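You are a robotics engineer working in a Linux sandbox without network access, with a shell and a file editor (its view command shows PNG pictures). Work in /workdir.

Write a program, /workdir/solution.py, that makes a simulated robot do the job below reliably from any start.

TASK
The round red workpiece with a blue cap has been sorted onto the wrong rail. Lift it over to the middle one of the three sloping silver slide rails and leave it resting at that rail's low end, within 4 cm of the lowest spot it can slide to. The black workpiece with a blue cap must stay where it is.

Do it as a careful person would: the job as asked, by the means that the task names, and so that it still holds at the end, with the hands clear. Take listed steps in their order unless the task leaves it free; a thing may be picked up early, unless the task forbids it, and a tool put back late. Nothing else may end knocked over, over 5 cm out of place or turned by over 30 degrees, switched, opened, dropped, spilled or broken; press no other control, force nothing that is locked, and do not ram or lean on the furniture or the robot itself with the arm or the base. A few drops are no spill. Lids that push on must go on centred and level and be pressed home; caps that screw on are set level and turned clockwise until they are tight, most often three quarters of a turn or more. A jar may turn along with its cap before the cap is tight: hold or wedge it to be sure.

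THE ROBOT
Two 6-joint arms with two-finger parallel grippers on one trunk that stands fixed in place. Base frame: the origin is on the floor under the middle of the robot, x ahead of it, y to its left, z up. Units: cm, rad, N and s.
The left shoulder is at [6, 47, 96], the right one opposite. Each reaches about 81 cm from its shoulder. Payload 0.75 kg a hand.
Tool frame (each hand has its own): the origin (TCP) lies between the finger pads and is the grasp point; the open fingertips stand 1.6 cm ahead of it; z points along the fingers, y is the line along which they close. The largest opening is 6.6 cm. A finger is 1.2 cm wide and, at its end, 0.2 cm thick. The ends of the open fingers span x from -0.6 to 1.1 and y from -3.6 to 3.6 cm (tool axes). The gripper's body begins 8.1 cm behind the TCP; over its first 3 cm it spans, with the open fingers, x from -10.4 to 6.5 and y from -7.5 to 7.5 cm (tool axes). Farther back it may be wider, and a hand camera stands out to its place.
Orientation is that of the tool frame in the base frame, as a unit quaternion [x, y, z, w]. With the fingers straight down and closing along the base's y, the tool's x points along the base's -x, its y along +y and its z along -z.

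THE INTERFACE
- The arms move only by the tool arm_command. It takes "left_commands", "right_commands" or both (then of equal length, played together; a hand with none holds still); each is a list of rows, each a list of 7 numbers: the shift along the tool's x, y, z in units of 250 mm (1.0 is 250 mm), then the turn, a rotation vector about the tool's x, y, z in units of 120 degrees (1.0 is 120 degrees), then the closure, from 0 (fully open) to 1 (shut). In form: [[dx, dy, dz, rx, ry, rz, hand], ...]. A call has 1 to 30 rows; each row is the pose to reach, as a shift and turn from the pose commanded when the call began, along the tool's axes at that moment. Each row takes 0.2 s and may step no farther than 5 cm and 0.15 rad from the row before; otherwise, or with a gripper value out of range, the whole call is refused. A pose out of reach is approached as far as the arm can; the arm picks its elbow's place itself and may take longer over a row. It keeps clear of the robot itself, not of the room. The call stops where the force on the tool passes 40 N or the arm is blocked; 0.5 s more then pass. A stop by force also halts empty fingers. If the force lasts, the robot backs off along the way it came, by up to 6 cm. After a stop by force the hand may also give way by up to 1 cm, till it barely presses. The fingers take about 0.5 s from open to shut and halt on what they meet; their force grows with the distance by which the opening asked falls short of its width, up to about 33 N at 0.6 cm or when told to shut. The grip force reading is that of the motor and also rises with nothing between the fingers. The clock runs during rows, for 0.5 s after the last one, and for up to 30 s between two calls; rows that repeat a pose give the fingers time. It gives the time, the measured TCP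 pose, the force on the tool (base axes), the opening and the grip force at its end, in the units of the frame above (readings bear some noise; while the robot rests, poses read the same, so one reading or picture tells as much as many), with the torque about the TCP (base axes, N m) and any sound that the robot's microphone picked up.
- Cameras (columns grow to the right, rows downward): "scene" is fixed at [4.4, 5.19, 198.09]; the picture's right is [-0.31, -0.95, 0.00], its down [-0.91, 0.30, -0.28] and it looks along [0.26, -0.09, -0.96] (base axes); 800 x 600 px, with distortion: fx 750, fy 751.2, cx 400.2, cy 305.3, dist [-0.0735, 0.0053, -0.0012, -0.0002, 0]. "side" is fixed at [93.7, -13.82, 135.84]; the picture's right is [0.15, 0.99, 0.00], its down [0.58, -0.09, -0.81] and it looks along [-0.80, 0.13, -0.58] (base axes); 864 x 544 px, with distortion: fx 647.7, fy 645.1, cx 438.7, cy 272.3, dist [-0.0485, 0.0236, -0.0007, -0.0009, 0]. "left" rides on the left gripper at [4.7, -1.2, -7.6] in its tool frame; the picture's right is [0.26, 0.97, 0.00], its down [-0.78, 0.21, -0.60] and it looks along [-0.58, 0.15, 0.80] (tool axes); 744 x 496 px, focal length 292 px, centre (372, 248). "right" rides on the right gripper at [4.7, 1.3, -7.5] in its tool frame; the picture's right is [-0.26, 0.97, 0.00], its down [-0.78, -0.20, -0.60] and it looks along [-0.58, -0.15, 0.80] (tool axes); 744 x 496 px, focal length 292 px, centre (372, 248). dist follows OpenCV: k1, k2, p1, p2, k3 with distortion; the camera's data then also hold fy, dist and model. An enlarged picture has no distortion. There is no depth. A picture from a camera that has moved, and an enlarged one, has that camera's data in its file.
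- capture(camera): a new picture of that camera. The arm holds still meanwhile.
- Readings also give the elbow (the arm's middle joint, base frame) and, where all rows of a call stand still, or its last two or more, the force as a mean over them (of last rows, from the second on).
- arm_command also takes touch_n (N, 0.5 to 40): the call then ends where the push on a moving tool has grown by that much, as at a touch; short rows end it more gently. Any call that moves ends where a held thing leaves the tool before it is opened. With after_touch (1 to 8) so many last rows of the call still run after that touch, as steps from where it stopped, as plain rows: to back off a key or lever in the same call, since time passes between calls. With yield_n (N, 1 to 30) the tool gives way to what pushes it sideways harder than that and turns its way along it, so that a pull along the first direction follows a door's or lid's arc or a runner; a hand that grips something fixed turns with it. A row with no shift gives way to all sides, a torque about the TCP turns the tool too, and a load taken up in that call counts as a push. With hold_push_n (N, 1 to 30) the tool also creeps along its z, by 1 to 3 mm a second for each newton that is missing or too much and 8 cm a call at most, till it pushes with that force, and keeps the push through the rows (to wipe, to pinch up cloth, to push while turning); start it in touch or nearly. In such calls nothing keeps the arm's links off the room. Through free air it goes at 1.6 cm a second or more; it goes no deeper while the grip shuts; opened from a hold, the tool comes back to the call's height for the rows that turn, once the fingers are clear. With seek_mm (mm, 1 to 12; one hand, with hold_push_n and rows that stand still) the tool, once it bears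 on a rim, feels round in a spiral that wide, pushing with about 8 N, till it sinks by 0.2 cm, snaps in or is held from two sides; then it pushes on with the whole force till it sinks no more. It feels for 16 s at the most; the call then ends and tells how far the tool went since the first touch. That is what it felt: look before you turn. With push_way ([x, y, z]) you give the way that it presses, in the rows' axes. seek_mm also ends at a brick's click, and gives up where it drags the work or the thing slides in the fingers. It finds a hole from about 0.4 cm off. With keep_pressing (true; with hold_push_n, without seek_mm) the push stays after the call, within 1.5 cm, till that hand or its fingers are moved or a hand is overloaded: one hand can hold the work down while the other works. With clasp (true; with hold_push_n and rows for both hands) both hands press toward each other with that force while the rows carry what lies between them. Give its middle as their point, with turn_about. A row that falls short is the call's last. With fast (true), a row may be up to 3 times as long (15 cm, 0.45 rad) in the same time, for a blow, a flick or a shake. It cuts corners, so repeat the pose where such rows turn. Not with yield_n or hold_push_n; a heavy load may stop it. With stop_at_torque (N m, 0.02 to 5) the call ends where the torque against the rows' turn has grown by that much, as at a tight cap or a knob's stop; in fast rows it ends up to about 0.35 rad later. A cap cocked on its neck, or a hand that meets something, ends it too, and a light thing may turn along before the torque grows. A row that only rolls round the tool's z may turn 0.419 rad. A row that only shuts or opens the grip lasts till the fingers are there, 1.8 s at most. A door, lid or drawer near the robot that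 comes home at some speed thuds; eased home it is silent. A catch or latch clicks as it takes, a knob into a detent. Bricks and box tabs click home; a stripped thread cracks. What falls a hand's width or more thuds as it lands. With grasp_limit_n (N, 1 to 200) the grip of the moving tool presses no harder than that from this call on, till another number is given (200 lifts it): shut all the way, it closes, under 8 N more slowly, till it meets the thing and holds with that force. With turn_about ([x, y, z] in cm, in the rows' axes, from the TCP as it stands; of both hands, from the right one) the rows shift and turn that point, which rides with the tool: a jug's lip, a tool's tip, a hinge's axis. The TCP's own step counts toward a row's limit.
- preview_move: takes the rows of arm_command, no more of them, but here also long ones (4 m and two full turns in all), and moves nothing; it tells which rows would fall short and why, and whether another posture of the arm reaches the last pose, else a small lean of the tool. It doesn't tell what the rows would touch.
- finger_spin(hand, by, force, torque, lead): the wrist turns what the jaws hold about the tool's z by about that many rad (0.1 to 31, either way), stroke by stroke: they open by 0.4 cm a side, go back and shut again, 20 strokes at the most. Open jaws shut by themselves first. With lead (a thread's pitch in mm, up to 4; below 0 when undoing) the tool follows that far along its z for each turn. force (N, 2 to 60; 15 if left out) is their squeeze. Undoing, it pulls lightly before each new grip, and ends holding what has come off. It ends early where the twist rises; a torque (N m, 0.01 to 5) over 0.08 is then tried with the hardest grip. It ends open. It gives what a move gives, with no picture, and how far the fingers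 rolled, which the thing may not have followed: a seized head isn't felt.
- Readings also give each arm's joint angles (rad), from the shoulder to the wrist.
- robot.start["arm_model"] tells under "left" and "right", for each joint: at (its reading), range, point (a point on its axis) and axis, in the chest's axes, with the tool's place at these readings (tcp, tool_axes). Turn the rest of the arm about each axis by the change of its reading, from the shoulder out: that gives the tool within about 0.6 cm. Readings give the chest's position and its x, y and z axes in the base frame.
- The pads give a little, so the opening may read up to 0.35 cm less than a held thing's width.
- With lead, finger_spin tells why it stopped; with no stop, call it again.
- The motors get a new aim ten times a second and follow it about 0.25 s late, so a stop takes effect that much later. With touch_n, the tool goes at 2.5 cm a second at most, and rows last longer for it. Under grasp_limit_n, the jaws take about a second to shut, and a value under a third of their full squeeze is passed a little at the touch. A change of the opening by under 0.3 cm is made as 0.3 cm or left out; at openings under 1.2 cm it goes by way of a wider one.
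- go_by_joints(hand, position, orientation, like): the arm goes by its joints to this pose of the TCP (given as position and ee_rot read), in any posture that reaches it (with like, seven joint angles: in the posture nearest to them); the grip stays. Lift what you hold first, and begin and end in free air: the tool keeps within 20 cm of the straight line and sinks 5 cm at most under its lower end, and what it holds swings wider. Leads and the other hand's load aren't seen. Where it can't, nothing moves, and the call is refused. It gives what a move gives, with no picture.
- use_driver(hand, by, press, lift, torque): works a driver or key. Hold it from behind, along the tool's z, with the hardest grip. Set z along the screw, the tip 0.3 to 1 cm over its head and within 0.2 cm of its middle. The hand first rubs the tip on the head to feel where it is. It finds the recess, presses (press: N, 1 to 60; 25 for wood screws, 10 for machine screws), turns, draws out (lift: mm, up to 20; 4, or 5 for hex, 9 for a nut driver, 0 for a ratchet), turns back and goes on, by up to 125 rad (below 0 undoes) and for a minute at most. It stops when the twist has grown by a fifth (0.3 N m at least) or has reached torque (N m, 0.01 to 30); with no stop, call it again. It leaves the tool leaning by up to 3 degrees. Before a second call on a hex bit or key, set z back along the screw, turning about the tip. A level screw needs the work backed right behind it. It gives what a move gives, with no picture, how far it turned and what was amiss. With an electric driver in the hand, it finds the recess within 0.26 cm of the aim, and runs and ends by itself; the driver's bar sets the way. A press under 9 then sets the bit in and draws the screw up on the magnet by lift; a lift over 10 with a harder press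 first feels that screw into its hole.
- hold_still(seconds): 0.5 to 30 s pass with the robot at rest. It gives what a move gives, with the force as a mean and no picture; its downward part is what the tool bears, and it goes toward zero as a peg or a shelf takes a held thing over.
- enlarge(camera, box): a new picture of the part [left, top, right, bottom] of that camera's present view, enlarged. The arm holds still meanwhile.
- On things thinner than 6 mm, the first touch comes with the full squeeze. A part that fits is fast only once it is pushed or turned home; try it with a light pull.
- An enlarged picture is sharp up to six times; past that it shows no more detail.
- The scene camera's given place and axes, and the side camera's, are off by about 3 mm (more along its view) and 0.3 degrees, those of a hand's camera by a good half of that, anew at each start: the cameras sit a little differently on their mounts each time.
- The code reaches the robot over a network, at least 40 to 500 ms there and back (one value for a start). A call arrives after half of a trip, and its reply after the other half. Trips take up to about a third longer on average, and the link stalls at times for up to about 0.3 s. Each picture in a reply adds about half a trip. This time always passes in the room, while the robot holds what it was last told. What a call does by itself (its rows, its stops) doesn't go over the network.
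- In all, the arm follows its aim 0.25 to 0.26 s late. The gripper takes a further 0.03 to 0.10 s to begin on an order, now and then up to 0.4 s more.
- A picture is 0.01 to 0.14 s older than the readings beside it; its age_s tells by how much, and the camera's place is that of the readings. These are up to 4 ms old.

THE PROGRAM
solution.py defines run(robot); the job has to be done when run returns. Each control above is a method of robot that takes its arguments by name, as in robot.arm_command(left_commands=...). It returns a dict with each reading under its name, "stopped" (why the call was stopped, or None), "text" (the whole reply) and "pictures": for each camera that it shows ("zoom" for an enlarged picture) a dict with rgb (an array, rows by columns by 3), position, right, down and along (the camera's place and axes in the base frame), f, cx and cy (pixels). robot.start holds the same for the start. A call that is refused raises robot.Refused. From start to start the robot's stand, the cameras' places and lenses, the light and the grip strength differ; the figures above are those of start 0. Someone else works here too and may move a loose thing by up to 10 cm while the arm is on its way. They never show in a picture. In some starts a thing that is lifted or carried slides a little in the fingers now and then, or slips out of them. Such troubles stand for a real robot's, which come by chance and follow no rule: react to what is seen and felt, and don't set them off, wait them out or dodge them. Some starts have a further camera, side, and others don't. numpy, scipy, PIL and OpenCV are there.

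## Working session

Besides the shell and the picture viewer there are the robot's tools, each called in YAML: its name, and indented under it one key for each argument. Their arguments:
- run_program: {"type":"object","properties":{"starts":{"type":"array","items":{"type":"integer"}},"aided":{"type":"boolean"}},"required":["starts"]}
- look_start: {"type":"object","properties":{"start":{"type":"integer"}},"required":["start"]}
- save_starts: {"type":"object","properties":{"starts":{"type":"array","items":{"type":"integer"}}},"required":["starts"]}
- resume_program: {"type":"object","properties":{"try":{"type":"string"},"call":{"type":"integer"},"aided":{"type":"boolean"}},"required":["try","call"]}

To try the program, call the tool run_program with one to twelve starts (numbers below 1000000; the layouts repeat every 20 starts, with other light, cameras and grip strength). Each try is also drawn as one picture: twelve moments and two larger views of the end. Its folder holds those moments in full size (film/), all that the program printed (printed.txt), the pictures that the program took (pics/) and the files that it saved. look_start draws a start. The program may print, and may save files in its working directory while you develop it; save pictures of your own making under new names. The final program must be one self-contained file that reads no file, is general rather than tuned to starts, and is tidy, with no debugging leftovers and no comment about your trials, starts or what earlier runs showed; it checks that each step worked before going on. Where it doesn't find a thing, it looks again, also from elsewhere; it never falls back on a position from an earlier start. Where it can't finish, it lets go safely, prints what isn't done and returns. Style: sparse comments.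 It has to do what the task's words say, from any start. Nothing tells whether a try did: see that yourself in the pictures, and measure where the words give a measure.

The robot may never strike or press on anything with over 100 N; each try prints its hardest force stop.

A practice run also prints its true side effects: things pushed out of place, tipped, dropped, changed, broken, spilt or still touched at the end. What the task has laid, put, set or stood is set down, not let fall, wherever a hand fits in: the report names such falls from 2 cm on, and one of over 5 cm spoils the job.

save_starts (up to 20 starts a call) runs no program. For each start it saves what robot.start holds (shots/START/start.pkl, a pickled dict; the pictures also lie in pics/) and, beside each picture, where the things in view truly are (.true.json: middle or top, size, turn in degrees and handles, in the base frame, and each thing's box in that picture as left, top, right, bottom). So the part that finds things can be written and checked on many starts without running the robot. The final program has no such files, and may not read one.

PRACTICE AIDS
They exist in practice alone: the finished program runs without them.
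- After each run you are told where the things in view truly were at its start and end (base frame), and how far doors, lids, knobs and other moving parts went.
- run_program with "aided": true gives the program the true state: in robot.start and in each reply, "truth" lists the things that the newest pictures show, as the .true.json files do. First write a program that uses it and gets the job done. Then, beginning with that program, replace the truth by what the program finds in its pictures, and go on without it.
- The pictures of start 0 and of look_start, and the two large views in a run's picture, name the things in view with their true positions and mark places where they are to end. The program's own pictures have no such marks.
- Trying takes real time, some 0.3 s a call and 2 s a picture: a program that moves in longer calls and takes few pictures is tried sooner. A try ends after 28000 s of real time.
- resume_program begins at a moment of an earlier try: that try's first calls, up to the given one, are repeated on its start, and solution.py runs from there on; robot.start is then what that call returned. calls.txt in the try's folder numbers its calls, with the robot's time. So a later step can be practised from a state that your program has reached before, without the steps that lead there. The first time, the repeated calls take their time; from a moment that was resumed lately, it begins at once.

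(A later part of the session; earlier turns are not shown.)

View /workdir/dev/m.jpg

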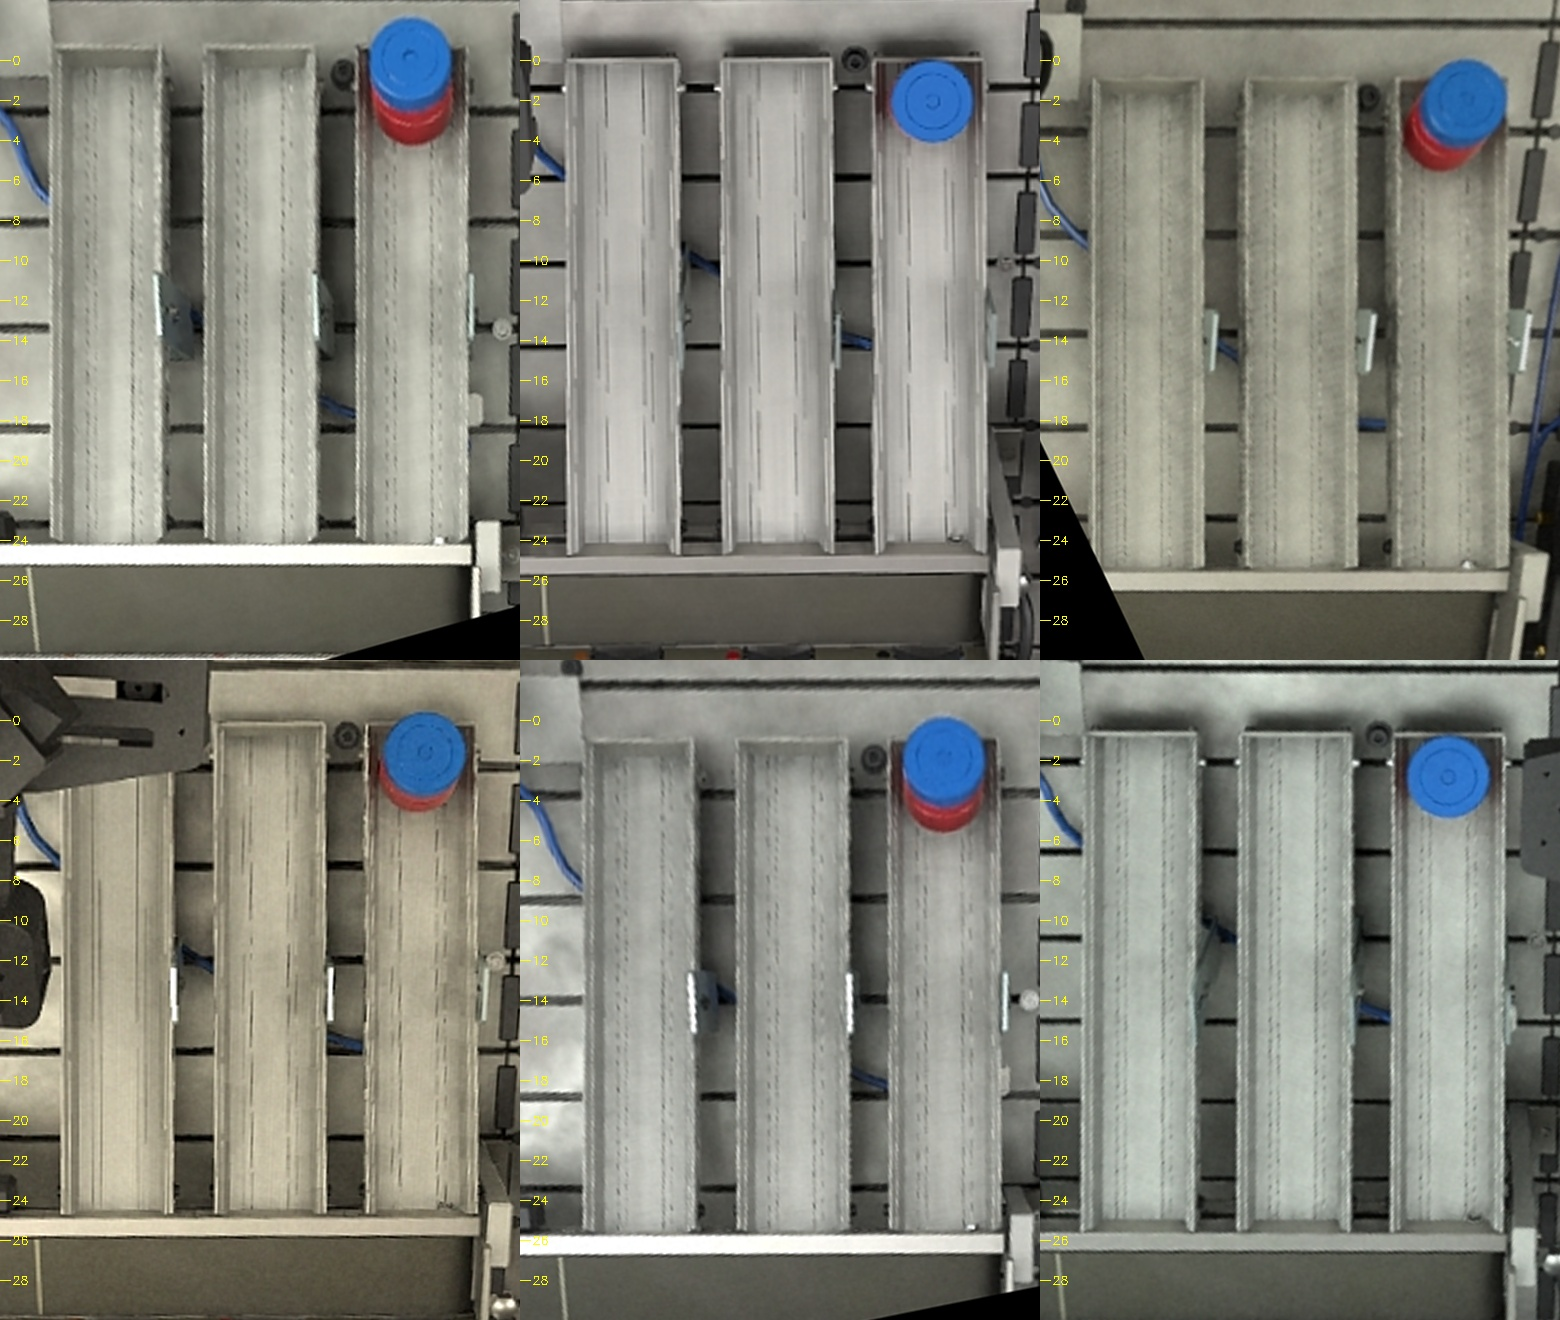

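run_program:
  starts: [0,1,5]
  aided: true

```text
start 0: the program ran to its end; ended at 45 s after 62 calls; force stops 0; side effects: none; picture: runs/003_start0/film.png
truly, at the start (base frame, cm): capped workpiece middle [37.8, -0.6, 81.3], turned -90.0 degrees; second slide rail top [47.3, -8.2, 83.6], turned -90.0 degrees; sorter air pressure knob middle [34.9, -25.3, 95.1], turned to 1440.0 degrees (shut 0.0, open 2400.0); cap middle [37.2, -0.6, 82.8], turned -90.0 degrees; workpiece middle [57.7, 11.0, 94.7], turned 25.0 degrees; workpiece middle [57.7, 11.0, 92.2], turned 2.0 degrees; workpiece middle [57.7, 11.0, 89.7], turned -21.0 degrees; sorter air valve middle [39.3, -25.3, 83.6], turned to 90.0 degrees (shut 0.0, open 90.0); workpiece middle [57.7, 11.0, 87.2], turned -44.0 degrees; cap feeder air pressure knob middle [35.0, -40.5, 93.6], turned to 1440.0 degrees (shut 0.0, open 2400.0); cap middle [40.0, 29.0, 81.3], turned -90.0 degrees; workpiece middle [57.7, 11.0, 82.2], turned -90.0 degrees; capped workpiece middle [40.0, 29.0, 79.7], turned -90.0 degrees; first belt pusher middle [65.9, -0.6, 90.4], slid to 0.0 (shut 0.0, open 6.2); second belt pusher middle [65.9, -8.2, 90.4], slid to 0.0 (shut 0.0, open 6.2); cap feeder air valve middle [39.4, -40.5, 82.1], turned to 90.0 degrees (shut 0.0, open 90.0)
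truly, at the end (base frame, cm): capped workpiece middle [37.8, -0.6, 81.3], turned -90.0 degrees; second slide rail top [47.3, -8.2, 83.6], turned -90.0 degrees; cap middle [37.2, -0.6, 82.8], turned -90.0 degrees; sorter air pressure knob middle [34.9, -25.3, 95.1], turned to 1440.0 degrees (shut 0.0, open 2400.0); sorter air valve middle [39.3, -25.3, 83.6], turned to 90.0 degrees (shut 0.0, open 90.0); workpiece middle [57.7, 11.0, 89.7], turned -21.0 degrees; workpiece middle [57.7, 11.0, 87.2], turned -44.0 degrees; workpiece middle [57.7, 11.0, 92.2], turned 2.0 degrees; workpiece middle [57.7, 11.0, 94.7], turned 25.0 degrees; workpiece middle [57.7, 11.0, 82.2], turned -90.0 degrees; cap middle [40.0, 29.0, 81.3], turned -90.0 degrees; capped workpiece middle [40.0, 29.0, 79.7], turned -90.0 degrees; first belt pusher middle [65.9, -0.6, 90.4], slid to 0.0 (shut 0.0, open 6.2); second belt pusher middle [65.9, -8.2, 90.4], slid to 0.0 (shut 0.0, open 6.2); third belt pusher middle [65.9, -15.9, 90.4], slid to 0.0 (shut 0.0, open 6.2); cap feeder air pressure knob middle [35.0, -40.5, 93.6], turned to 1440.0 degrees (shut 0.0, open 2400.0)
truly, parts that move: sorter air pressure knob turns from 0 (shut) to 2400 (open) degrees: 1440 at the start, 1440 to 1440 on the way, 1440 at the end; sorter air valve turns from 0 (shut) to 90 (open) degrees: 90 at the start, 90 to 90 on the way, 90 at the end; cap feeder air pressure knob turns from 0 (shut) to 2400 (open) degrees: 1440 at the start, 1440 to 1440 on the way, 1440 at the end; first belt pusher slides from 0 (shut) to 62 (open) mm: 0 at the start, 0 to 0 on the way, 0 at the end; second belt pusher slides from 0 (shut) to 62 (open) mm: 0 at the start, 0 to 0 on the way, 0 at the end; cap feeder air valve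 turns from 0 (shut) to 90 (open) degrees: 90 at the start, 90 to 90 on the way, 90 at the end; third belt pusher slides from 0 (shut) to 62 (open) mm: 0 at the start, 0 to 0 on the way, 0 at the end; workpiece magazine pusher slides from 0 (shut) to 80 (open) mm: 0 at the start, 0 to 0 on the way, 0 at the end
goto [ 28.  25. 108.] err [ 0.38 -0.57 -0.23] [ 0.   0.2 -0.2] None [9.3, -9.8, 3.9] 2.1

start 1: the program ran to its end; ended at 44 s after 62 calls; force stops 0; side effects: none; picture: runs/003_start1/film.png
truly, at the start (base frame, cm): capped workpiece middle [47.8, -0.6, 81.3], turned -90.0 degrees; second slide rail top [57.3, -8.2, 83.6], turned -90.0 degrees; sorter air pressure knob middle [44.9, -25.3, 95.1], turned to 1440.0 degrees (shut 0.0, open 2400.0); sorter air valve middle [49.3, -25.3, 83.6], turned to 90.0 degrees (shut 0.0, open 90.0); cap feeder air pressure knob middle [45.0, -40.5, 93.6], turned to 1440.0 degrees (shut 0.0, open 2400.0); cap middle [47.2, -0.6, 82.8], turned -90.0 degrees; cap feeder air valve middle [49.4, -40.5, 82.1], turned to 90.0 degrees (shut 0.0, open 90.0); cap middle [50.0, 29.0, 81.3], turned -90.0 degrees; third belt pusher middle [75.9, -15.9, 90.4], slid to 0.0 (shut 0.0, open 6.2); capped workpiece middle [50.0, 29.0, 79.7], turned -90.0 degrees; workpiece magazine pusher middle [60.5, 11.0, 82.2], slid to 0.0 (shut 0.0, open 8.0); second belt pusher middle [75.9, -8.2, 90.4], slid to 0.0 (shut 0.0, open 6.2); workpiece middle [67.7, 11.0, 94.7], turned 25.0 degrees; cap middle [62.8, -48.5, 88.1], turned -5.0 degrees; workpiece middle [67.7, 11.0, 92.2], turned 2.0 degrees; cap middle [62.8, -48.5, 86.8], turned -22.0 degrees
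truly, at the end (base frame, cm): capped workpiece middle [47.8, -0.6, 81.3], turned -90.0 degrees; second slide rail top [57.3, -8.2, 83.6], turned -90.0 degrees; cap middle [47.2, -0.6, 82.8], turned -90.0 degrees; sorter air pressure knob middle [44.9, -25.3, 95.1], turned to 1440.0 degrees (shut 0.0, open 2400.0); sorter air valve middle [49.3, -25.3, 83.6], turned to 90.0 degrees (shut 0.0, open 90.0); workpiece middle [67.7, 11.0, 89.7], turned -21.0 degrees; workpiece middle [67.7, 11.0, 87.2], turned -44.0 degrees; workpiece middle [67.7, 11.0, 92.2], turned 2.0 degrees; workpiece middle [67.7, 11.0, 94.7], turned 25.0 degrees; second belt pusher middle [75.9, -8.2, 90.4], slid to 0.0 (shut 0.0, open 6.2); first belt pusher middle [75.9, -0.6, 90.4], slid to 0.0 (shut 0.0, open 6.2); third belt pusher middle [75.9, -15.9, 90.4], slid to 0.0 (shut 0.0, open 6.2); cap middle [50.0, 29.0, 81.3], turned -90.0 degrees; capped workpiece middle [50.0, 29.0, 79.7], turned -90.0 degrees; cap feeder air pressure knob middle [45.0, -40.5, 93.6], turned to 1440.0 degrees (shut 0.0, open 2400.0); cap feeder air valve middle [49.4, -40.5, 82.1], turned to 90.0 degrees (shut 0.0, open 90.0)
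truly, parts that move: sorter air pressure knob turns from 0 (shut) to 2400 (open) degrees: 1440 at the start, 1440 to 1440 on the way, 1440 at the end; sorter air valve turns from 0 (shut) to 90 (open) degrees: 90 at the start, 90 to 90 on the way, 90 at the end; cap feeder air pressure knob turns from 0 (shut) to 2400 (open) degrees: 1440 at the start, 1440 to 1440 on the way, 1440 at the end; cap feeder air valve turns from 0 (shut) to 90 (open) degrees: 90 at the start, 90 to 90 on the way, 90 at the end; third belt pusher slides from 0 (shut) to 62 (open) mm: 0 at the start, 0 to 0 on the way, 0 at the end; workpiece magazine pusher slides from 0 (shut) to 80 (open) mm: 0 at the start, 0 to 0 on the way, 0 at the end; second belt pusher slides from 0 (shut) to 62 (open) mm: 0 at the start, 0 to 0 on the way, 0 at the end; first belt pusher slides from 0 (shut) to 62 (open) mm: 0 at the start, 0 to 0 on the way, 0 at the end
goto [ 28.  25. 108.] err [ 0.25 -0.34 -0.22] [ 0.1  0.2 -0.1] None [8.6, -10.6, 4.9] 1.9

start 5: the program ran to its end; ended at 44 s after 62 calls; force stops 0; side effects: none; picture: runs/003_start5/film.png
truly, at the start (base frame, cm): capped workpiece middle [42.8, -0.6, 81.3], turned -90.0 degrees; second slide rail top [52.4, -8.2, 83.6], turned -90.0 degrees; cap middle [42.2, -0.6, 82.8], turned -90.0 degrees; sorter air pressure knob middle [39.9, -25.3, 95.1], turned to 1440.0 degrees (shut 0.0, open 2400.0); workpiece middle [62.7, 11.0, 94.7], turned 25.0 degrees; workpiece middle [62.7, 11.0, 92.2], turned 2.0 degrees; workpiece middle [62.7, 11.0, 89.7], turned -21.0 degrees; workpiece middle [62.7, 11.0, 87.2], turned -44.0 degrees; cap middle [45.0, 29.0, 81.3], turned -90.0 degrees; sorter air valve middle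 [44.3, -25.3, 83.6], turned to 90.0 degrees (shut 0.0, open 90.0); capped workpiece middle [45.0, 29.0, 79.7], turned -90.0 degrees; cap feeder air pressure knob middle [40.0, -40.5, 93.6], turned to 1440.0 degrees (shut 0.0, open 2400.0); first belt pusher middle [70.9, -0.6, 90.4], slid to 0.0 (shut 0.0, open 6.2); second belt pusher middle [70.9, -8.2, 90.4], slid to 0.0 (shut 0.0, open 6.2); cap feeder air valve middle [44.4, -40.5, 82.1], turned to 90.0 degrees (shut 0.0, open 90.0); third belt pusher middle [70.9, -15.9, 90.4], slid to 0.0 (shut 0.0, open 6.2)
truly, at the end (base frame, cm): capped workpiece middle [42.8, -0.6, 81.3], turned -90.0 degrees; second slide rail top [52.4, -8.2, 83.6], turned -90.0 degrees; cap middle [42.2, -0.6, 82.8], turned -90.0 degrees; sorter air pressure knob middle [39.9, -25.3, 95.1], turned to 1440.0 degrees (shut 0.0, open 2400.0); sorter air valve middle [44.3, -25.3, 83.6], turned to 90.0 degrees (shut 0.0, open 90.0); workpiece middle [62.7, 11.0, 89.7], turned -21.0 degrees; workpiece middle [62.7, 11.0, 87.2], turned -44.0 degrees; workpiece middle [62.7, 11.0, 92.2], turned 2.0 degrees; workpiece middle [62.7, 11.0, 94.7], turned 25.0 degrees; second belt pusher middle [70.9, -8.2, 90.4], slid to 0.0 (shut 0.0, open 6.2); first belt pusher middle [70.9, -0.6, 90.4], slid to 0.0 (shut 0.0, open 6.2); cap middle [45.0, 29.0, 81.3], turned -90.0 degrees; third belt pusher middle [70.9, -15.9, 90.4], slid to 0.0 (shut 0.0, open 6.2); capped workpiece middle [45.0, 29.0, 79.7], turned -90.0 degrees; cap feeder air pressure knob middle [40.0, -40.5, 93.6], turned to 1440.0 degrees (shut 0.0, open 2400.0); cap feeder air valve middle [44.4, -40.5, 82.1], turned to 90.0 degrees (shut 0.0, open 90.0)
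truly, parts that move: sorter air pressure knob turns from 0 (shut) to 2400 (open) degrees: 1440 at the start, 1440 to 1440 on the way, 1440 at the end; sorter air valve turns from 0 (shut) to 90 (open) degrees: 90 at the start, 90 to 90 on the way, 90 at the end; cap feeder air pressure knob turns from 0 (shut) to 2400 (open) degrees: 1440 at the start, 1440 to 1440 on the way, 1440 at the end; first belt pusher slides from 0 (shut) to 62 (open) mm: 0 at the start, 0 to 0 on the way, 0 at the end; second belt pusher slides from 0 (shut) to 62 (open) mm: 0 at the start, 0 to 0 on the way, 0 at the end; cap feeder air valve turns from 0 (shut) to 90 (open) degrees: 90 at the start, 90 to 90 on the way, 90 at the end; third belt pusher slides from 0 (shut) to 62 (open) mm: 0 at the start, 0 to 0 on the way, 0 at the end; workpiece magazine pusher slides from 0 (shut) to 80 (open) mm: 0 at the start, 0 to 0 on the way, 0 at the end
goto [ 28.  25. 108.] err [ 0.06 -0.39 -0.14] [-0.1  0.5  0.3] None [10.2, -9.2, 4.2] 2.1
```

```bash
cd /workdir; cat > dev/hyst.py <<'E'
import sys; sys.path.insert(0,'dev')
from base import *
np.set_printoptions(precision=3,suppress=True,linewidth=200)
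def jac(model,q):
    R=np.eye(3);t=np.zeros(3);ax=[];pt=[]
    for j in (0,1,3,4,5,6):
        a=R@model['axis'][j];p=R@model['point'][j]+t
        ax.append(a);pt.append(p)
        Q=Rot.from_rotvec(a*(q[j]-model['at'][j])).as_matrix();R=Q@R;t=Q@(t-p)+p
    tcp=R@model['tcp']+t
    return np.array([np.r_[np.cross(a,tcp-p),a] for a,p in zip(ax,pt)]).T,tcp
import matplotlib; matplotlib.use('Agg'); import matplotlib.pyplot as plt
fig,axs=plt.subplots(2,6,figsize=(18,7))
for st in (0,1,5):
    log=pickle.load(open(f'runs/003_start{st}/log.pkl','rb')); m=log[0]['arm_model']['right']
    D=[];T=[];Q=[]
    for r in log[1:]:
        q=np.array(r['right_joint angles']);J,tcp=jac(m,q)
        R=Rot.from_quat(r['right_ee_rot']).as_matrix()
        e=np.r_[r['pc']-r['right_position'],Rot.from_matrix(r['Rc']@R.T).as_rotvec()]
        D.append(np.linalg.solve(J,e)); T.append(J.T@np.r_[np.array(r['right_force'])/100,r['right_wrist_torque']]);Q.append(q[[0,1,3,4,5,6]])
    D,T,Q=map(np.array,(D,T,Q)); dq=np.diff(Q,axis=0)
    print(st,Q[10],(tcp+[0,0,96]-r['right_position']))
    for j in range(6):
        axs[0,j].plot(np.clip(dq[:,j],-.1,.1),D[1:,j],'.');axs[1,j].plot(D[:,j],T[:,j],'.')
plt.tight_layout();plt.savefig('dev/m.png',dpi=80)
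E
python3 dev/hyst.py
```

```text
Traceback (most recent call last):
  File "/workdir/dev/hyst.py", line 12, in <module>
    import matplotlib; matplotlib.use('Agg'); import matplotlib.pyplot as plt
    ^^^^^^^^^^^^^^^^^
ModuleNotFoundError: No module named 'matplotlib'
```

View /workdir/dev/m.png

```text
The path /workdir/dev/m.png does not exist. Please provide a valid path.
```

```bash
cd /workdir; python3 - <<'E'
s=open('dev/hyst.py').read()
s=s.replace("import matplotlib; matplotlib.use('Agg'); import matplotlib.pyplot as plt\nfig,axs=plt.subplots(2,6,figsize=(18,7))","im=np.full((600,1800,3),255,np.uint8)\ndef plot(r,c,x,y,sx,sy,col):\n    cv2.rectangle(im,(c*300,r*300),(c*300+299,r*300+299),(0,0,0));cv2.line(im,(c*300+150,r*300),(c*300+150,r*300+299),(200,200,200));cv2.line(im,(c*300,r*300+150),(c*300+299,r*300+150),(200,200,200))\n    for a,b in zip(x,y): cv2.circle(im,(int(c*300+150+np.clip(a/sx,-1,1)*145),int(r*300+150-np.clip(b/sy,-1,1)*145)),2,col,-1)")
s=s.replace("axs[0,j].plot(np.clip(dq[:,j],-.1,.1),D[1:,j],'.');axs[1,j].plot(D[:,j],T[:,j],'.')","col={0:(255,0,0),1:(0,150,0),5:(0,0,255)}[st];plot(0,j,dq[:,j],D[1:,j],.08,.03,col);plot(1,j,D[:,j],T[:,j],.03,[8,8,8,1,1,1][j],col);print('  ',j,np.polyfit(D[:,j],T[:,j],1),np.percentile(D[:,j],[5,95]))")
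s=s.replace("plt.tight_layout();plt.savefig('dev/m.png',dpi=80)","cv2.imwrite('dev/m.png',im)")
open('dev/hyst.py','w').write(s)
E
python3 dev/hyst.py
```

```text
0 [ 1.159  0.616  1.215 -0.37   1.199  1.271] [-0.006  0.01   0.021]
   0 [-61.116   0.129] [-0.006  0.003]
   1 [15.962  1.169] [-0.035  0.014]
   2 [-432.168    0.342] [-0.014  0.015]
   3 [-0.104  0.102] [-0.004  0.011]
   4 [132.253   0.069] [-0.01   0.006]
   5 [0.245 0.003] [-0.011  0.005]
1 [ 0.993  0.846  0.836 -0.326  1.302  1.044] [ 0.009 -0.034 -0.079]
   0 [-180.771    0.059] [-0.005  0.004]
   1 [44.975  1.257] [-0.043  0.019]
   2 [-286.899   -0.23 ] [-0.024  0.024]
   3 [-0.722  0.052] [-0.008  0.009]
   4 [301.86    0.843] [-0.018  0.008]
   5 [-0.382  0.005] [-0.009  0.011]
5 [ 1.07   0.709  1.068 -0.347  1.22   1.161] [-0.016 -0.034 -0.068]
   0 [-122.119    0.183] [-0.004  0.004]
   1 [15.016  0.995] [-0.038  0.016]
   2 [-398.407   -0.625] [-0.019  0.016]
   3 [2.548 0.062] [-0.009  0.007]
   4 [283.356  -0.755] [-0.009  0.01 ]
   5 [0.375 0.005] [-0.007  0.007]
```

View /workdir/dev/m.png

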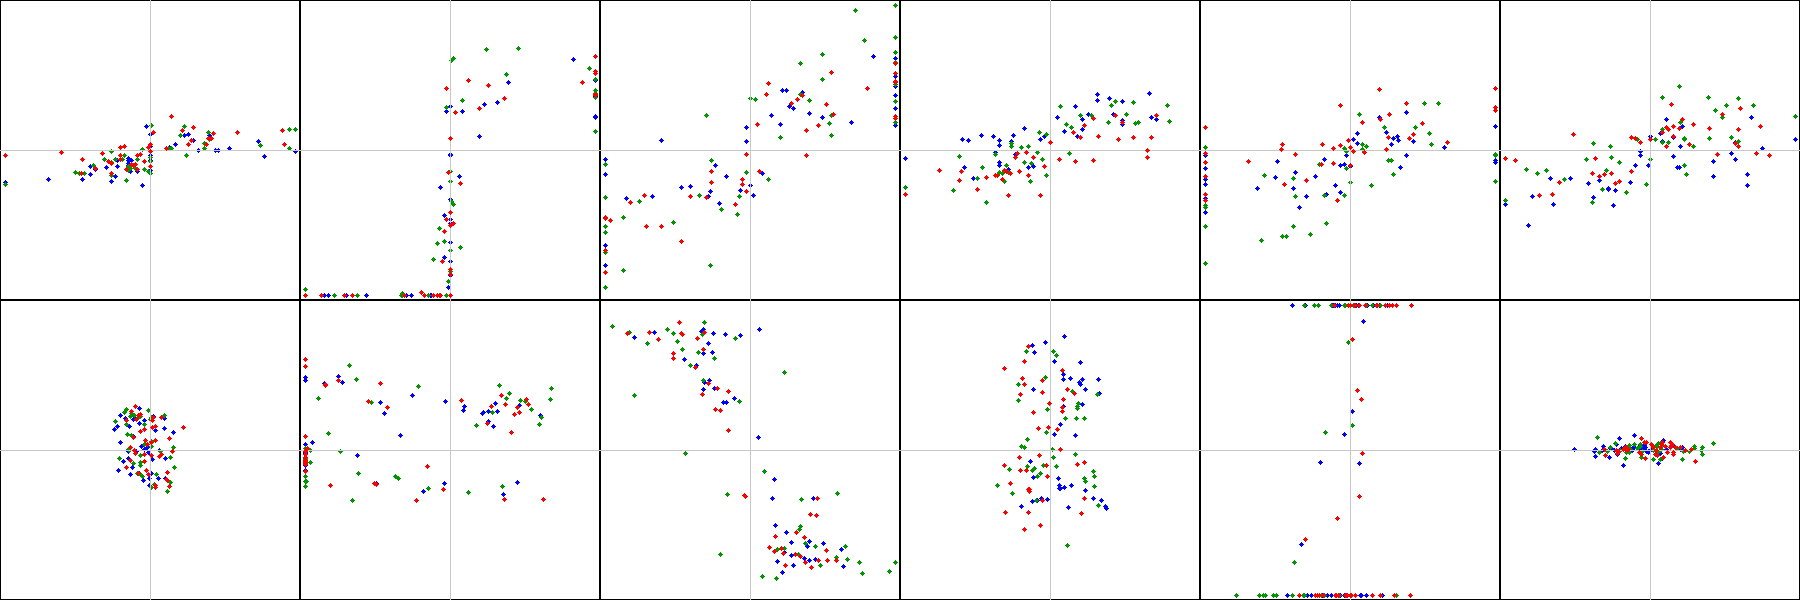

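```bash
cd /workdir; cat > dev/see.py <<'E'
import cv2
import numpy as np
from scipy.ndimage import map_coordinates
from scipy.optimize import least_squares
from scipy.spatial.transform import Rotation

# Part sizes in cm. Rail frame: origin on the middle rail's floor at its low
# end, x up the slope, y across the rails, z out of the floor.
SLOPE = np.radians(21)
RAIL_PITCH, RAIL_HALF, RAIL_LENGTH, WALL = 7.63, 2.78, 24.0, 1.35
RADIUS, BODY, HEIGHT, CHAMFER = 2.0, 2.5, 3.5, 0.12
LOWEST = 2.23


def pose(rotation=np.eye(3), position=(0, 0, 0)):
    frame = np.eye(4)
    frame[:3, :3], frame[:3, 3] = rotation, position
    return frame


def turn(vector):
    return Rotation.from_rotvec(vector).as_matrix()


def turn_of(rotation):
    return Rotation.from_matrix(rotation).as_rotvec()


def apply(frame, points):
    return np.asarray(points, float) @ frame[:3, :3].T + frame[:3, 3]


def unit(vector):
    return vector / np.linalg.norm(vector, axis=-1, keepdims=True)


inv = np.linalg.inv


def sample(image, pixels):
    return map_coordinates(image, [pixels[..., 1], pixels[..., 0]], order=1, mode='nearest')


class View:
    """An undistorted picture with its camera."""

    def __init__(self, picture):
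        self.focal = np.array([picture['f'], picture.get('fy', picture['f'])], float)
        self.centre = np.array([picture['cx'], picture['cy']], float) - 0.5
        axes = np.column_stack([picture[k] for k in ('right', 'down', 'along')])
        self.frame = pose(Rotation.from_matrix(axes).as_matrix(), picture['position'])
        self.matrix = np.array([[self.focal[0], 0, self.centre[0]], [0, self.focal[1], self.centre[1]], [0, 0, 1]])
        rgb = np.ascontiguousarray(picture['rgb'], np.uint8)
        if picture.get('dist') is not None:
            rgb = cv2.undistort(rgb, self.matrix, np.array(picture['dist'], float))
        self.rgb = rgb.astype(np.float32)
        self.shade = np.log(self.rgb.mean(2) + 20)
        self.free = np.zeros(rgb.shape[:2], np.float32)
        self.free[3:-3, 3:-3] = 1
        r, g, b = cv2.split(cv2.GaussianBlur(self.rgb, (0, 0), 0.8))
        self.blue = (b - r) / (b + r + 20)
        self.red = (r - np.maximum(g, b)) / (r + g + 20)

    def pixel(self, points):
        return points[..., :2] / np.maximum(points[..., 2:], 0.5) * self.focal + self.centre

    def ray(self, pixels):
        flat = (np.asarray(pixels, float) - self.centre) / self.focal
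        return unit(np.concatenate([flat, np.ones(flat.shape[:-1] + (1,))], -1))

    def hide(self, pixels, margin):
        hull = cv2.convexHull(np.clip(pixels, -5000, 5000).astype(np.int32))
        cv2.fillConvexPoly(self.free, hull, 0)
        cv2.polylines(self.free, [hull], True, 0, 2 * margin)


def rail_outline():
    """Points on the rails' outer top edges, with the edges' directions and outward normals."""
    rows = []
    for middle in (-RAIL_PITCH, 0, RAIL_PITCH):
        for side in (-1, 1):
            for x in np.geomspace(8.3, 7 + RAIL_LENGTH, 32) - 8:
                rows.append([x, middle + side * RAIL_HALF, WALL, 1, 0, 0, 0, side, 0])
        for y in np.linspace(-2.4, 2.4, 18):
            rows.append([0, middle + y, WALL - 0.05, 0, 1, 0, -1, 0, 0])
    return np.split(np.array(rows), 3, axis=1)


EDGE_POINTS, EDGE_ALONG, EDGE_OUT = rail_outline()
END_EDGE = EDGE_ALONG[:, 1] > 0


def edge_pixels(view, rails):
    at = view.pixel(apply(rails, EDGE_POINTS))
    along = view.pixel(apply(rails, EDGE_POINTS + 0.1 * EDGE_ALONG)) - at
    out = view.pixel(apply(rails, EDGE_POINTS + 0.1 * EDGE_OUT)) - at
    normal = unit(along[:, ::-1] * [1, -1] + 1e-9)
    return at, normal * np.sign((normal * out).sum(1, keepdims=True))


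def gradients(view, blur):
    shade = cv2.GaussianBlur(view.shade, (0, 0), blur)
    return [cv2.Sobel(shade, cv2.CV_32F, dx, 1 - dx, ksize=1) * blur * view.free for dx in (1, 0)]


def darkening(gradient, pixels, normal):
    return -(sample(gradient[0], pixels) * normal[..., 0] + sample(gradient[1], pixels) * normal[..., 1])


def snap_rails(view, rails, gradient, reaches):
    """Pulls the outline onto bright-to-dark edges. Gives the pose, the share of the
    visible outline that lies on such an edge, and the number of points on the end plates."""
    for reach in reaches:
        at, normal = edge_pixels(view, rails)
        steps = np.arange(-reach, reach + 0.1, 0.5)
        fall = darkening(gradient, at[:, None] + steps[:, None] * normal[:, None], normal[:, None])
        peak = np.zeros(fall.shape, bool)
        peak[:, 1:-1] = (fall[:, 1:-1] > fall[:, :-2]) & (fall[:, 1:-1] >= fall[:, 2:])
        merit = peak * np.tanh(fall / 0.25) * np.exp(-0.7 * (steps / reach) ** 2)
        best = merit.argmax(1).clip(1, len(steps) - 2)
        rows = np.arange(len(at))
        a, b, c = (fall[rows, best + k] for k in (-1, 0, 1))
        offset = steps[best] + 0.25 * np.clip((a - c) / (a - 2 * b + c - 1e-9), -1, 1)
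        visible = sample(view.free, at) > 0.99
        found = visible & (merit[rows, best] > 0.08)
        if found.sum() < 30:
            return rails, 0.0, 0
        basis = np.vstack([np.zeros(6), np.diag([1e-4] * 3 + [1e-3] * 3)])
        moved = np.array([view.pixel(apply(rails @ pose(turn(k[:3]), k[3:]), EDGE_POINTS)) for k in basis])
        slope = (((moved[1:] - moved[0]) * normal).sum(2) / basis[1:].sum(1)[:, None]).T[found]
        step = np.zeros(6)
        for _ in range(5):
            weight = 1 / (1 + ((offset[found] - slope @ step) / (0.25 * reach)) ** 2) ** 2
            lhs = slope.T @ (slope * weight[:, None]) + np.diag([3e3] * 3 + [2.0] * 3)
            step = np.linalg.solve(lhs, slope.T @ (weight * offset[found]))
        rails = rails @ pose(turn(step[:3]), step[3:])
    on_edge = found & (np.abs(offset) < 1.0)
    return rails, on_edge.sum() / max(visible.sum(), 70), int((on_edge & END_EDGE).sum())


def fit_rails(view, guess, spread):
    """The rails' pose in the camera's frame, from a guess that may be off by `spread` rad."""
    coarse, fine = gradients(view, 2.5), gradients(view, 1.0)
    grid = np.arange(-spread, spread + 1e-6, 0.012)
    turns = turn(np.stack(np.meshgrid(grid, grid, grid[::2]), -1).reshape(-1, 3))
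    normal = edge_pixels(view, guess)[1][::2]
    pixels = view.pixel(np.einsum('nij,pj->npi', turns, apply(guess, EDGE_POINTS[::2])))
    score = np.tanh(darkening(coarse, pixels, normal) / 0.2).sum(1)
    starts = [guess]
    for _ in range(8):
        k = score.argmax()
        starts.append(pose(turns[k]) @ guess)
        score[np.abs(turns - turns[k]).max((1, 2)) < 0.028] = -np.inf
    fits = [snap_rails(view, start, fine, (12, 9, 7, 5, 4, 3, 3, 2, 2)) for start in starts]
    return max(fits, key=lambda fit: fit[1] + 0.004 * fit[2])


def search_rails(view):
    """Looks for the three rails anywhere within reach. Gives their pose in the base frame."""
    cell = 0.3
    xs, ys = np.arange(5, 105, cell), np.arange(-50, 50, cell)
    plane = np.array([[cell, 0, xs[0]], [0, cell, ys[0]], [0, 0, WALL], [0, 0, 1]])[:, [1, 0, 2]]
    length, width = int((RAIL_LENGTH - 2) / cell), int(2 * RAIL_HALF / cell)
    sides = [(round((k * RAIL_PITCH + s * RAIL_HALF) / cell), s) for k in (-1, 0, 1) for s in (-1, 1)]
    smooth, to_camera, found = cv2.GaussianBlur(view.shade, (0, 0), 1.0), inv(view.frame), []
    for yaw in np.radians(np.arange(-24, 25, 2)):
        for height in np.arange(45, 85, 1.5):
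            frame = pose(turn([0, 0, yaw]) @ turn([0, -SLOPE, 0]), [0, 0, height])
            warp = view.matrix @ (to_camera @ frame)[:3] @ plane
            flat = cv2.warpPerspective(smooth, warp, (len(ys), len(xs)), borderMode=cv2.BORDER_REPLICATE,
                                       flags=cv2.INTER_LINEAR | cv2.WARP_INVERSE_MAP)
            across, up = (np.tanh(cv2.Sobel(flat, cv2.CV_32F, dx, 1 - dx, ksize=1) / 0.15) for dx in (1, 0))
            across = cv2.blur(across, (1, length), anchor=(0, 0))
            up = cv2.blur(up, (width, 1))
            score = sum(-s * np.roll(across, -shift, 1) for shift, s in sides)
            score += 0.3 * sum(np.roll(up, round(k * RAIL_PITCH / cell), 1) for k in (-1, 0, 1))
            i, j = np.unravel_index(score.argmax(), score.shape)
            found.append((score[i, j], frame @ pose(position=[xs[i], ys[j], 0])))
    found.sort(key=lambda item: -item[0])
    fine = gradients(view, 1.0)
    fits = [snap_rails(view, to_camera @ frame, fine, (4, 3, 2, 2)) for _, frame in found[:8]]
    rails, share, ends = max(fits, key=lambda fit: fit[1] + 0.004 * fit[2])
    return view.frame @ rails, share, ends
E
cat > dev/t1.py <<'E'
import sys,json,pickle,time; sys.path.insert(0,'dev')
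from see import *
np.set_printoptions(precision=2,suppress=True,linewidth=200)
F=turn([0,-SLOPE,0])
for i in range(20):
    s=pickle.load(open(f'shots/{i}/start.pkl','rb'))
    W=np.array([x['centre'] for x in json.load(open(f'shots/{i}/pics/000_scene.true.json'))['things'] if x['name']=='capped workpiece' and x['tilt']>5][0])
    T=pose(F,W-F@[2.23,7.63,1.25])
    o=[]
    for c in('scene','side'):
        t=time.time();r,sh,e=search_rails(View(s['pictures'][c])); d=inv(T)@r
        o.append(f"{c} {d[:3,3]} {np.degrees(turn_of(d[:3,:3]))} {sh:.2f} {e} {time.time()-t:.1f}s")
    print(i,' | '.join(o))
E
python3 dev/t1.py
```

```text
0 scene [1.3  0.17 1.89] [ 0.18  0.8  -0.25] 0.66 31 1.1s | side [4.28 0.18 0.61] [ 0.62  0.42 -0.11] 0.70 35 1.0s
1 scene [2.76 0.08 1.05] [ 0.14  0.4  -0.28] 0.59 21 1.1s | side [3.48 0.68 0.81] [ 0.6   0.35 -0.68] 0.69 31 1.2s
2 scene [-2.59  0.09  0.53] [ 0.27  0.73 -0.2 ] 0.68 54 1.1s | side [ 3.56 -0.69  1.15] [-0.66  1.14  1.23] 0.51 33 1.0s
3 scene [ -9.65  10.14 -14.28] [-0.14 -0.15 -0.08] 0.48 54 1.0s | side [4.32 0.27 0.67] [ 0.36  1.11 -0.82] 0.68 30 1.1s
4 scene [ -4.56  -1.12 -13.33] [-0.41 -0.24  0.12] 0.59 24 1.1s | side [4.22 0.13 0.7 ] [-0.16  0.97 -0.23] 0.74 33 1.0s
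5 scene [-1.67  0.58  0.15] [ 0.25  0.48 -0.24] 0.64 54 1.0s | side [ 3.74 -0.48  0.97] [ 0.54 -1.   -0.76] 0.70 35 1.0s
6 scene [ -5.26   8.22 -16.38] [-1.15 -0.34  0.57] 0.48 35 1.0s | side [4.58 0.44 0.39] [ 0.16 -0.33  0.06] 0.69 29 1.1s
7 scene [ 2.41 -0.18  0.14] [-0.95 -1.61 -0.11] 0.61 22 1.0s | side [3.06 0.71 0.73] [ 0.24  0.39 -0.73] 0.69 29 1.1s
8 scene [ 1.53 -0.31  1.28] [-0.9   1.09 -0.03] 0.68 28 1.0s | side [3.91 0.37 0.68] [ 0.29  0.61 -0.97] 0.67 26 1.0s
9 scene [ 0.28 -0.18  0.9 ] [ 0.1  -0.05 -0.11] 0.77 54 1.1s | side [0.06 0.44 0.67] [ 0.12 -0.22  0.05] 0.64 44 1.1s
10 scene [-0.17 -0.31  1.42] [-2.01  0.65  0.21] 0.78 52 1.2s | side [ 3.63 -0.13  0.43] [-0.45  0.27 -0.01] 0.67 36 1.1s
11 scene [-0.16 -0.29  0.97] [ 0.66  0.05 -0.35] 0.77 53 1.0s | side [ 3.2  -0.02  0.05] [ 0.56 -0.03 -0.23] 0.77 35 1.1s
12 scene [-0.27  0.35  1.15] [-0.32  0.45 -0.05] 0.70 54 1.1s | side [3.53 0.02 0.68] [-0.4  -0.18  0.09] 0.75 31 1.1s
13 scene [ 1.99 -0.16  0.2 ] [-0.56  0.49 -0.18] 0.64 29 1.0s | side [ 4.72 -0.32  0.84] [ 0.72 -0.38 -0.11] 0.67 29 0.9s
14 scene [2.7  1.09 7.48] [-0.07  0.18 -0.19] 0.44 53 1.0s | side [4.4  0.08 0.18] [-0.65 -0.07 -0.37] 0.66 25 0.9s
15 scene [ 0.52 -0.21  1.57] [-1.38  0.12 -0.19] 0.72 54 1.0s | side [ 3.24 -0.06  0.44] [ 0.11 -0.03  0.01] 0.59 30 1.0s
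16 scene [1.34 0.05 0.5 ] [-0.72  0.2  -0.26] 0.67 28 1.0s | side [ 3.83 -0.1  -0.16] [ 0.32 -2.08 -0.75] 0.73 34 0.9s
17 scene [3.25 0.36 0.42] [-0.4   0.15  0.08] 0.57 9 1.0s | side [4.06 0.18 0.62] [-0.52  0.05 -0.3 ] 0.65 35 1.0s
18 scene [ -3.92   7.05 -12.15] [-0.73 -0.78  0.15] 0.67 25 0.9s | side [-1.11  1.36  0.85] [ 0.23 -0.21 -0.33] 0.74 49 0.9s
19 scene [ 0.99 -0.45  2.71] [-0.6   0.75  0.04] 0.44 42 0.9s | side [3.13 0.31 0.45] [-0.39  0.37 -0.36] 0.76 29 1.0s
```

save_starts:
  starts: [20,21,22,23,24,25,26,27,28,29,30,31,32,33,34,35,36,37,38,39]

```text
shots/20: start.pkl, pics/000_scene.true.json, pics/000_right.true.json, pics/000_left.true.json, pics/000_side.true.json
shots/21: start.pkl, pics/000_scene.true.json, pics/000_right.true.json, pics/000_left.true.json, pics/000_side.true.json
shots/22: start.pkl, pics/000_scene.true.json, pics/000_right.true.json, pics/000_left.true.json, pics/000_side.true.json
shots/23: start.pkl, pics/000_scene.true.json, pics/000_right.true.json, pics/000_left.true.json, pics/000_side.true.json
shots/24: start.pkl, pics/000_scene.true.json, pics/000_right.true.json, pics/000_left.true.json, pics/000_side.true.json
shots/25: start.pkl, pics/000_scene.true.json, pics/000_right.true.json, pics/000_left.true.json, pics/000_side.true.json
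shots/26: start.pkl, pics/000_scene.true.json, pics/000_right.true.json, pics/000_left.true.json, pics/000_side.true.json
shots/27: start.pkl, pics/000_scene.true.json, pics/000_right.true.json, pics/000_left.true.json, pics/000_side.true.json
shots/28: start.pkl, pics/000_scene.true.json, pics/000_right.true.json, pics/000_left.true.json, pics/000_side.true.json
shots/29: start.pkl, pics/000_scene.true.json, pics/000_right.true.json, pics/000_left.true.json, pics/000_side.true.json
shots/30: start.pkl, pics/000_scene.true.json, pics/000_right.true.json, pics/000_left.true.json, pics/000_side.true.json
shots/31: start.pkl, pics/000_scene.true.json, pics/000_right.true.json, pics/000_left.true.json, pics/000_side.true.json
shots/32: start.pkl, pics/000_scene.true.json, pics/000_right.true.json, pics/000_left.true.json, pics/000_side.true.json
shots/33: start.pkl, pics/000_scene.true.json, pics/000_right.true.json, pics/000_left.true.json, pics/000_side.true.json
shots/34: start.pkl, pics/000_scene.true.json, pics/000_right.true.json, pics/000_left.true.json, pics/000_side.true.json
shots/35: start.pkl, pics/000_scene.true.json, pics/000_right.true.json, pics/000_left.true.json, pics/000_side.true.json
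shots/36: start.pkl, pics/000_scene.true.json, pics/000_right.true.json, pics/000_left.true.json, pics/000_side.true.json
shots/37: start.pkl, pics/000_scene.true.json, pics/000_right.true.json, pics/000_left.true.json, pics/000_side.true.json
shots/38: start.pkl, pics/000_scene.true.json, pics/000_right.true.json, pics/000_left.true.json, pics/000_side.true.json
shots/39: start.pkl, pics/000_scene.true.json, pics/000_right.true.json, pics/000_left.true.json, pics/000_side.true.json
```

```bash
cd /workdir; python3 - <<'E'
s=open('dev/see.py').read()
s=s[:s.index('def search_rails')]+'''def search_rails(view):
    """Looks for the three rails anywhere within reach: bright bands that are plain along
    their length, with darker gaps. Gives a score and their pose in the base frame."""
    cell = 0.25
    smooth, to_camera = cv2.GaussianBlur(view.shade, (0, 0), 0.9), inv(view.frame)
    middles = (-RAIL_PITCH, 0, RAIL_PITCH)

    def band(image, start, end, width, places):
        size = max(1, round(width / cell)) | 1, max(1, round((end - start) / cell))
        mean = cv2.blur(image, size, anchor=(size[0] // 2, 0))
        mean = np.roll(mean, -round(start / cell), 0)
        return sum(np.roll(mean, -round(y / cell), 1) for y in places) / len(places)

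    def best_in(frame, low, high):
        shape = np.round((np.array(high) - low) / cell).astype(int)
        plane = np.array([[0, cell, low[0]], [cell, 0, low[1]], [0, 0, WALL], [0, 0, 1]])
        warp = view.matrix @ (to_camera @ frame)[:3] @ plane
        flat = cv2.warpPerspective(smooth, warp, (int(shape[1]), int(shape[0])), borderMode=cv2.BORDER_REPLICATE,
                                   flags=cv2.INTER_LINEAR | cv2.WARP_INVERSE_MAP)
        across, up = (cv2.Sobel(flat, cv2.CV_32F, dx, 1 - dx, ksize=1) for dx in (1, 0))
        sides, marks = np.tanh(across / 0.15), np.tanh((up / 0.15) ** 2)
        score = 0.5 * (band(sides, 0, RAIL_LENGTH, 0, [y - RAIL_HALF for y in middles])
                       - band(sides, 0, RAIL_LENGTH, 0, [y + RAIL_HALF for y in middles]))
        gaps = (-RAIL_PITCH / 2, RAIL_PITCH / 2)
        bright = band(flat, 1, RAIL_LENGTH, 4.5, middles) - band(flat, 1, RAIL_LENGTH, 1.5, gaps)
        score += 0.7 * np.tanh(bright / 0.5)
        score += band(marks, 1, RAIL_LENGTH, 1.5, gaps) - 3 * band(marks, 1, RAIL_LENGTH - 0.5, 4.5, middles)
        score += 0.1 * band(marks, -0.5, 0.25, 4.5, middles)
        score += 0.1 * band(marks, RAIL_LENGTH + 0.25, RAIL_LENGTH + 1.25, 4.5, middles)
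        score = score[:-round((RAIL_LENGTH + 1.5) / cell)]
        i, j = np.unravel_index(score.argmax(), score.shape)
        return float(score[i, j]), frame @ pose(position=[low[0] + i * cell, low[1] + j * cell, 0])

    def sloped(yaw, position):
        return pose(turn([0, 0, np.radians(yaw)]) @ turn([0, -SLOPE, 0]), position)

    rough = max((best_in(sloped(yaw, [0, 0, height]), (15, -50), (105, 50)) + (yaw,)
                 for yaw in range(-24, 25, 3) for height in range(45, 86, 2)), key=lambda item: item[0])
    return max((best_in(sloped(rough[2] + yaw, apply(rough[1], [0, 0, rise])), (-6, -18), (34, 18))
                for yaw in np.arange(-2, 2.1, 0.5) for rise in np.arange(-3, 3.1, 0.5)), key=lambda item: item[0])
'''
open('dev/see.py','w').write(s)
s=open('dev/t1.py').read()
s=s.replace('range(20)','range(40)').replace("r,sh,e=search_rails","sh,r=search_rails").replace("{np.degrees(turn_of(d[:3,:3]))} {sh:.2f} {e}","{np.degrees(turn_of(d[:3,:3]))[2]:.1f} {sh:.2f}").replace("        t=time.time();","        if c not in s['pictures']: continue\n        t=time.time();").replace('precision=2','precision=1')
open('dev/t1.py','w').write(s)
E
python3 dev/t1.py
```

```text
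0 scene [ 0.6 -0.   1.9] 0.5 1.31 2.3s | side [1.6 0.2 0.1] 0.0 1.70 2.0s
1 scene [ 1.8 -0.   0.8] -0.5 1.55 2.3s | side [2.5 1.2 1.3] 0.0 1.25 2.2s
2 scene [0.7 0.2 0.9] -0.5 1.77 2.2s | side [ 1.7 -0.5  0.5] 0.5 1.64 2.2s
3 scene [ 1.1  0.5 -0.9] 0.0 1.32 2.1s | side [3.8 1.  1.4] 0.0 1.38 1.9s
4 scene [2.  0.7 1.3] 0.0 1.65 2.1s | side [ 1.1  0.2 -0.6] 0.0 1.74 1.9s
5 scene [1.2 0.5 0. ] -0.5 1.57 2.1s | side [ 1.5 -0.3 -0.5] 0.5 1.74 2.0s
6 scene [ 0.3 -0.3  1.4] 0.0 1.62 2.1s | side [ 2.1  0.3 -0. ] -0.9 1.50 1.9s
7 scene [ 1.3 -0.  -0.6] 0.0 1.64 2.0s | side [1.8 0.5 0.3] -0.9 1.49 1.8s
8 scene [ 0.5 -0.3 -0.5] 0.0 1.61 2.1s | side [2.7 0.5 0.9] 0.0 1.39 2.0s
9 scene [ 0.6 -0.3  0.6] 0.5 1.56 2.2s | side [2.4 0.5 0.6] -0.5 1.73 2.0s
10 scene [-0.2 -0.3  0.4] 0.0 1.91 2.2s | side [ 1.1 -0.  -0.6] 0.0 1.78 2.2s
11 scene [ 0.2 -0.3  0.5] -0.5 1.76 2.3s | side [ 1.7 -0.  -0.5] 0.0 1.78 2.1s
12 scene [0.1 0.2 0.6] 0.0 1.68 2.5s | side [ 1.1  0.2 -0.4] 0.5 1.72 2.1s
13 scene [ 1.8 -0.   0.8] -0.5 1.74 1.9s | side [ 1.8 -0.  -0.1] 0.0 1.64 2.2s
14 scene [1.2 0.2 1.5] -0.5 1.71 2.2s | side [2.9 0.3 0.4] -0.9 1.38 2.2s
15 scene [ 0.9 -0.3  1.4] 0.0 1.93 2.1s | side [ 1.7 -0.   0. ] -0.5 1.79 2.0s
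16 scene [ 0.9 -0.   0.9] 0.0 1.73 2.1s | side [ 0.2  0.2 -2. ] 0.0 1.74 1.9s
17 scene [1.  0.2 0.5] 0.0 1.64 2.1s | side [1.7 0.2 0. ] -0.5 1.73 1.9s
18 scene [0.9 0.2 0.9] 0.0 1.73 2.2s | side [1.2 0.7 0.4] -0.9 1.31 2.0s
19 scene [ 1.  -0.5  1. ] 0.5 1.55 2.1s | side [1.9 0.2 0.4] -0.5 1.64 1.9s
20 scene [ 0.6 -0.3  1.4] 0.0 1.79 2.0s | side [ 2.1 -0.5  0.1] 0.0 1.71 2.2s
21 scene [ 1.3 -0.  -0.1] 0.0 1.60 2.3s | side [ 1.1  0.5 -0.6] 0.5 1.30 2.1s
22 scene [ 0.5 -0.   0. ] 0.0 1.63 2.1s | side [0.2 0.7 0.9] 0.0 1.54 2.2s
23 scene [0.3 0.5 0.6] 0.5 1.53 2.2s | side [ 1.9 -0.3  0.1] 0.5 1.66 2.0s
24 scene [0.8 0.2 0.3] 0.0 1.70 2.2s | side [ 1.8 -0.   0.4] -0.5 1.70 2.0s
25 scene [1.2 0.2 0.4] -0.5 1.50 2.1s | side [1.2 0.7 0.9] 0.0 1.46 1.9s
26 scene [ 0.3 -0.5  1.4] 0.0 1.92 1.7s | side [ 2.3 -0.   0.9] -0.5 1.80 1.8s
27 scene [ 1.8 -0.3  0.4] 0.0 1.58 1.8s | side [ 3.  -0.   0.3] -0.5 1.61 1.8s
28 scene [2.2 0.2 0.9] -0.5 1.75 2.3s | side [-0.5 -0.  -0.5] -0.5 0.94 2.2s
29 scene [1.3 0.5 0.1] 0.0 1.61 2.1s | side [1.8 0.2 0.4] 0.0 1.32 2.1s
30 scene [1.3 0.2 0.3] 0.0 1.50 2.1s | side [0.8 1.2 1.3] -0.5 1.38 2.0s
31 scene [1.2 0.5 1.4] 0.5 1.81 2.1s | side [ 2.2 -0.3  0. ] 0.0 1.71 2.0s
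32 scene [1.1 0.5 0.9] -0.5 1.71 2.1s | side [ 1.1 -0.3 -0.4] 0.0 1.75 1.9s
33 scene [ 1.3 -0.3  0.8] -0.5 1.67 2.0s | side [2.  0.7 0.8] 0.0 1.18 2.0s
34 scene [ 1.4 -0.   1.4] 0.0 1.58 2.3s | side [ 2.9 -0.5  1.4] 0.0 1.62 1.9s
35 scene [ 1.9 -0.5  0.9] -0.5 1.68 2.1s | side [ 2.2 -0.3  0. ] 0.5 1.62 2.0s
36 scene [ 1.4 -0.   0.9] -0.5 1.76 2.3s | side [ 1.7 -0.8  0.9] 0.9 1.67 2.3s
37 scene [ 0.9 -0.3  0.9] 0.0 1.66 2.2s | side [2.2 0.2 0.4] -0.5 1.30 2.2s
38 scene [ 0.2 -0.   1.4] -0.5 1.89 2.3s | side [ 1.7 -0.  -0.1] 0.0 1.77 2.2s
39 scene [0.2 0.5 0. ] 0.0 1.75 1.7s | side [ 1.   0.2 -0.5] 0.9 1.45 1.8s
```

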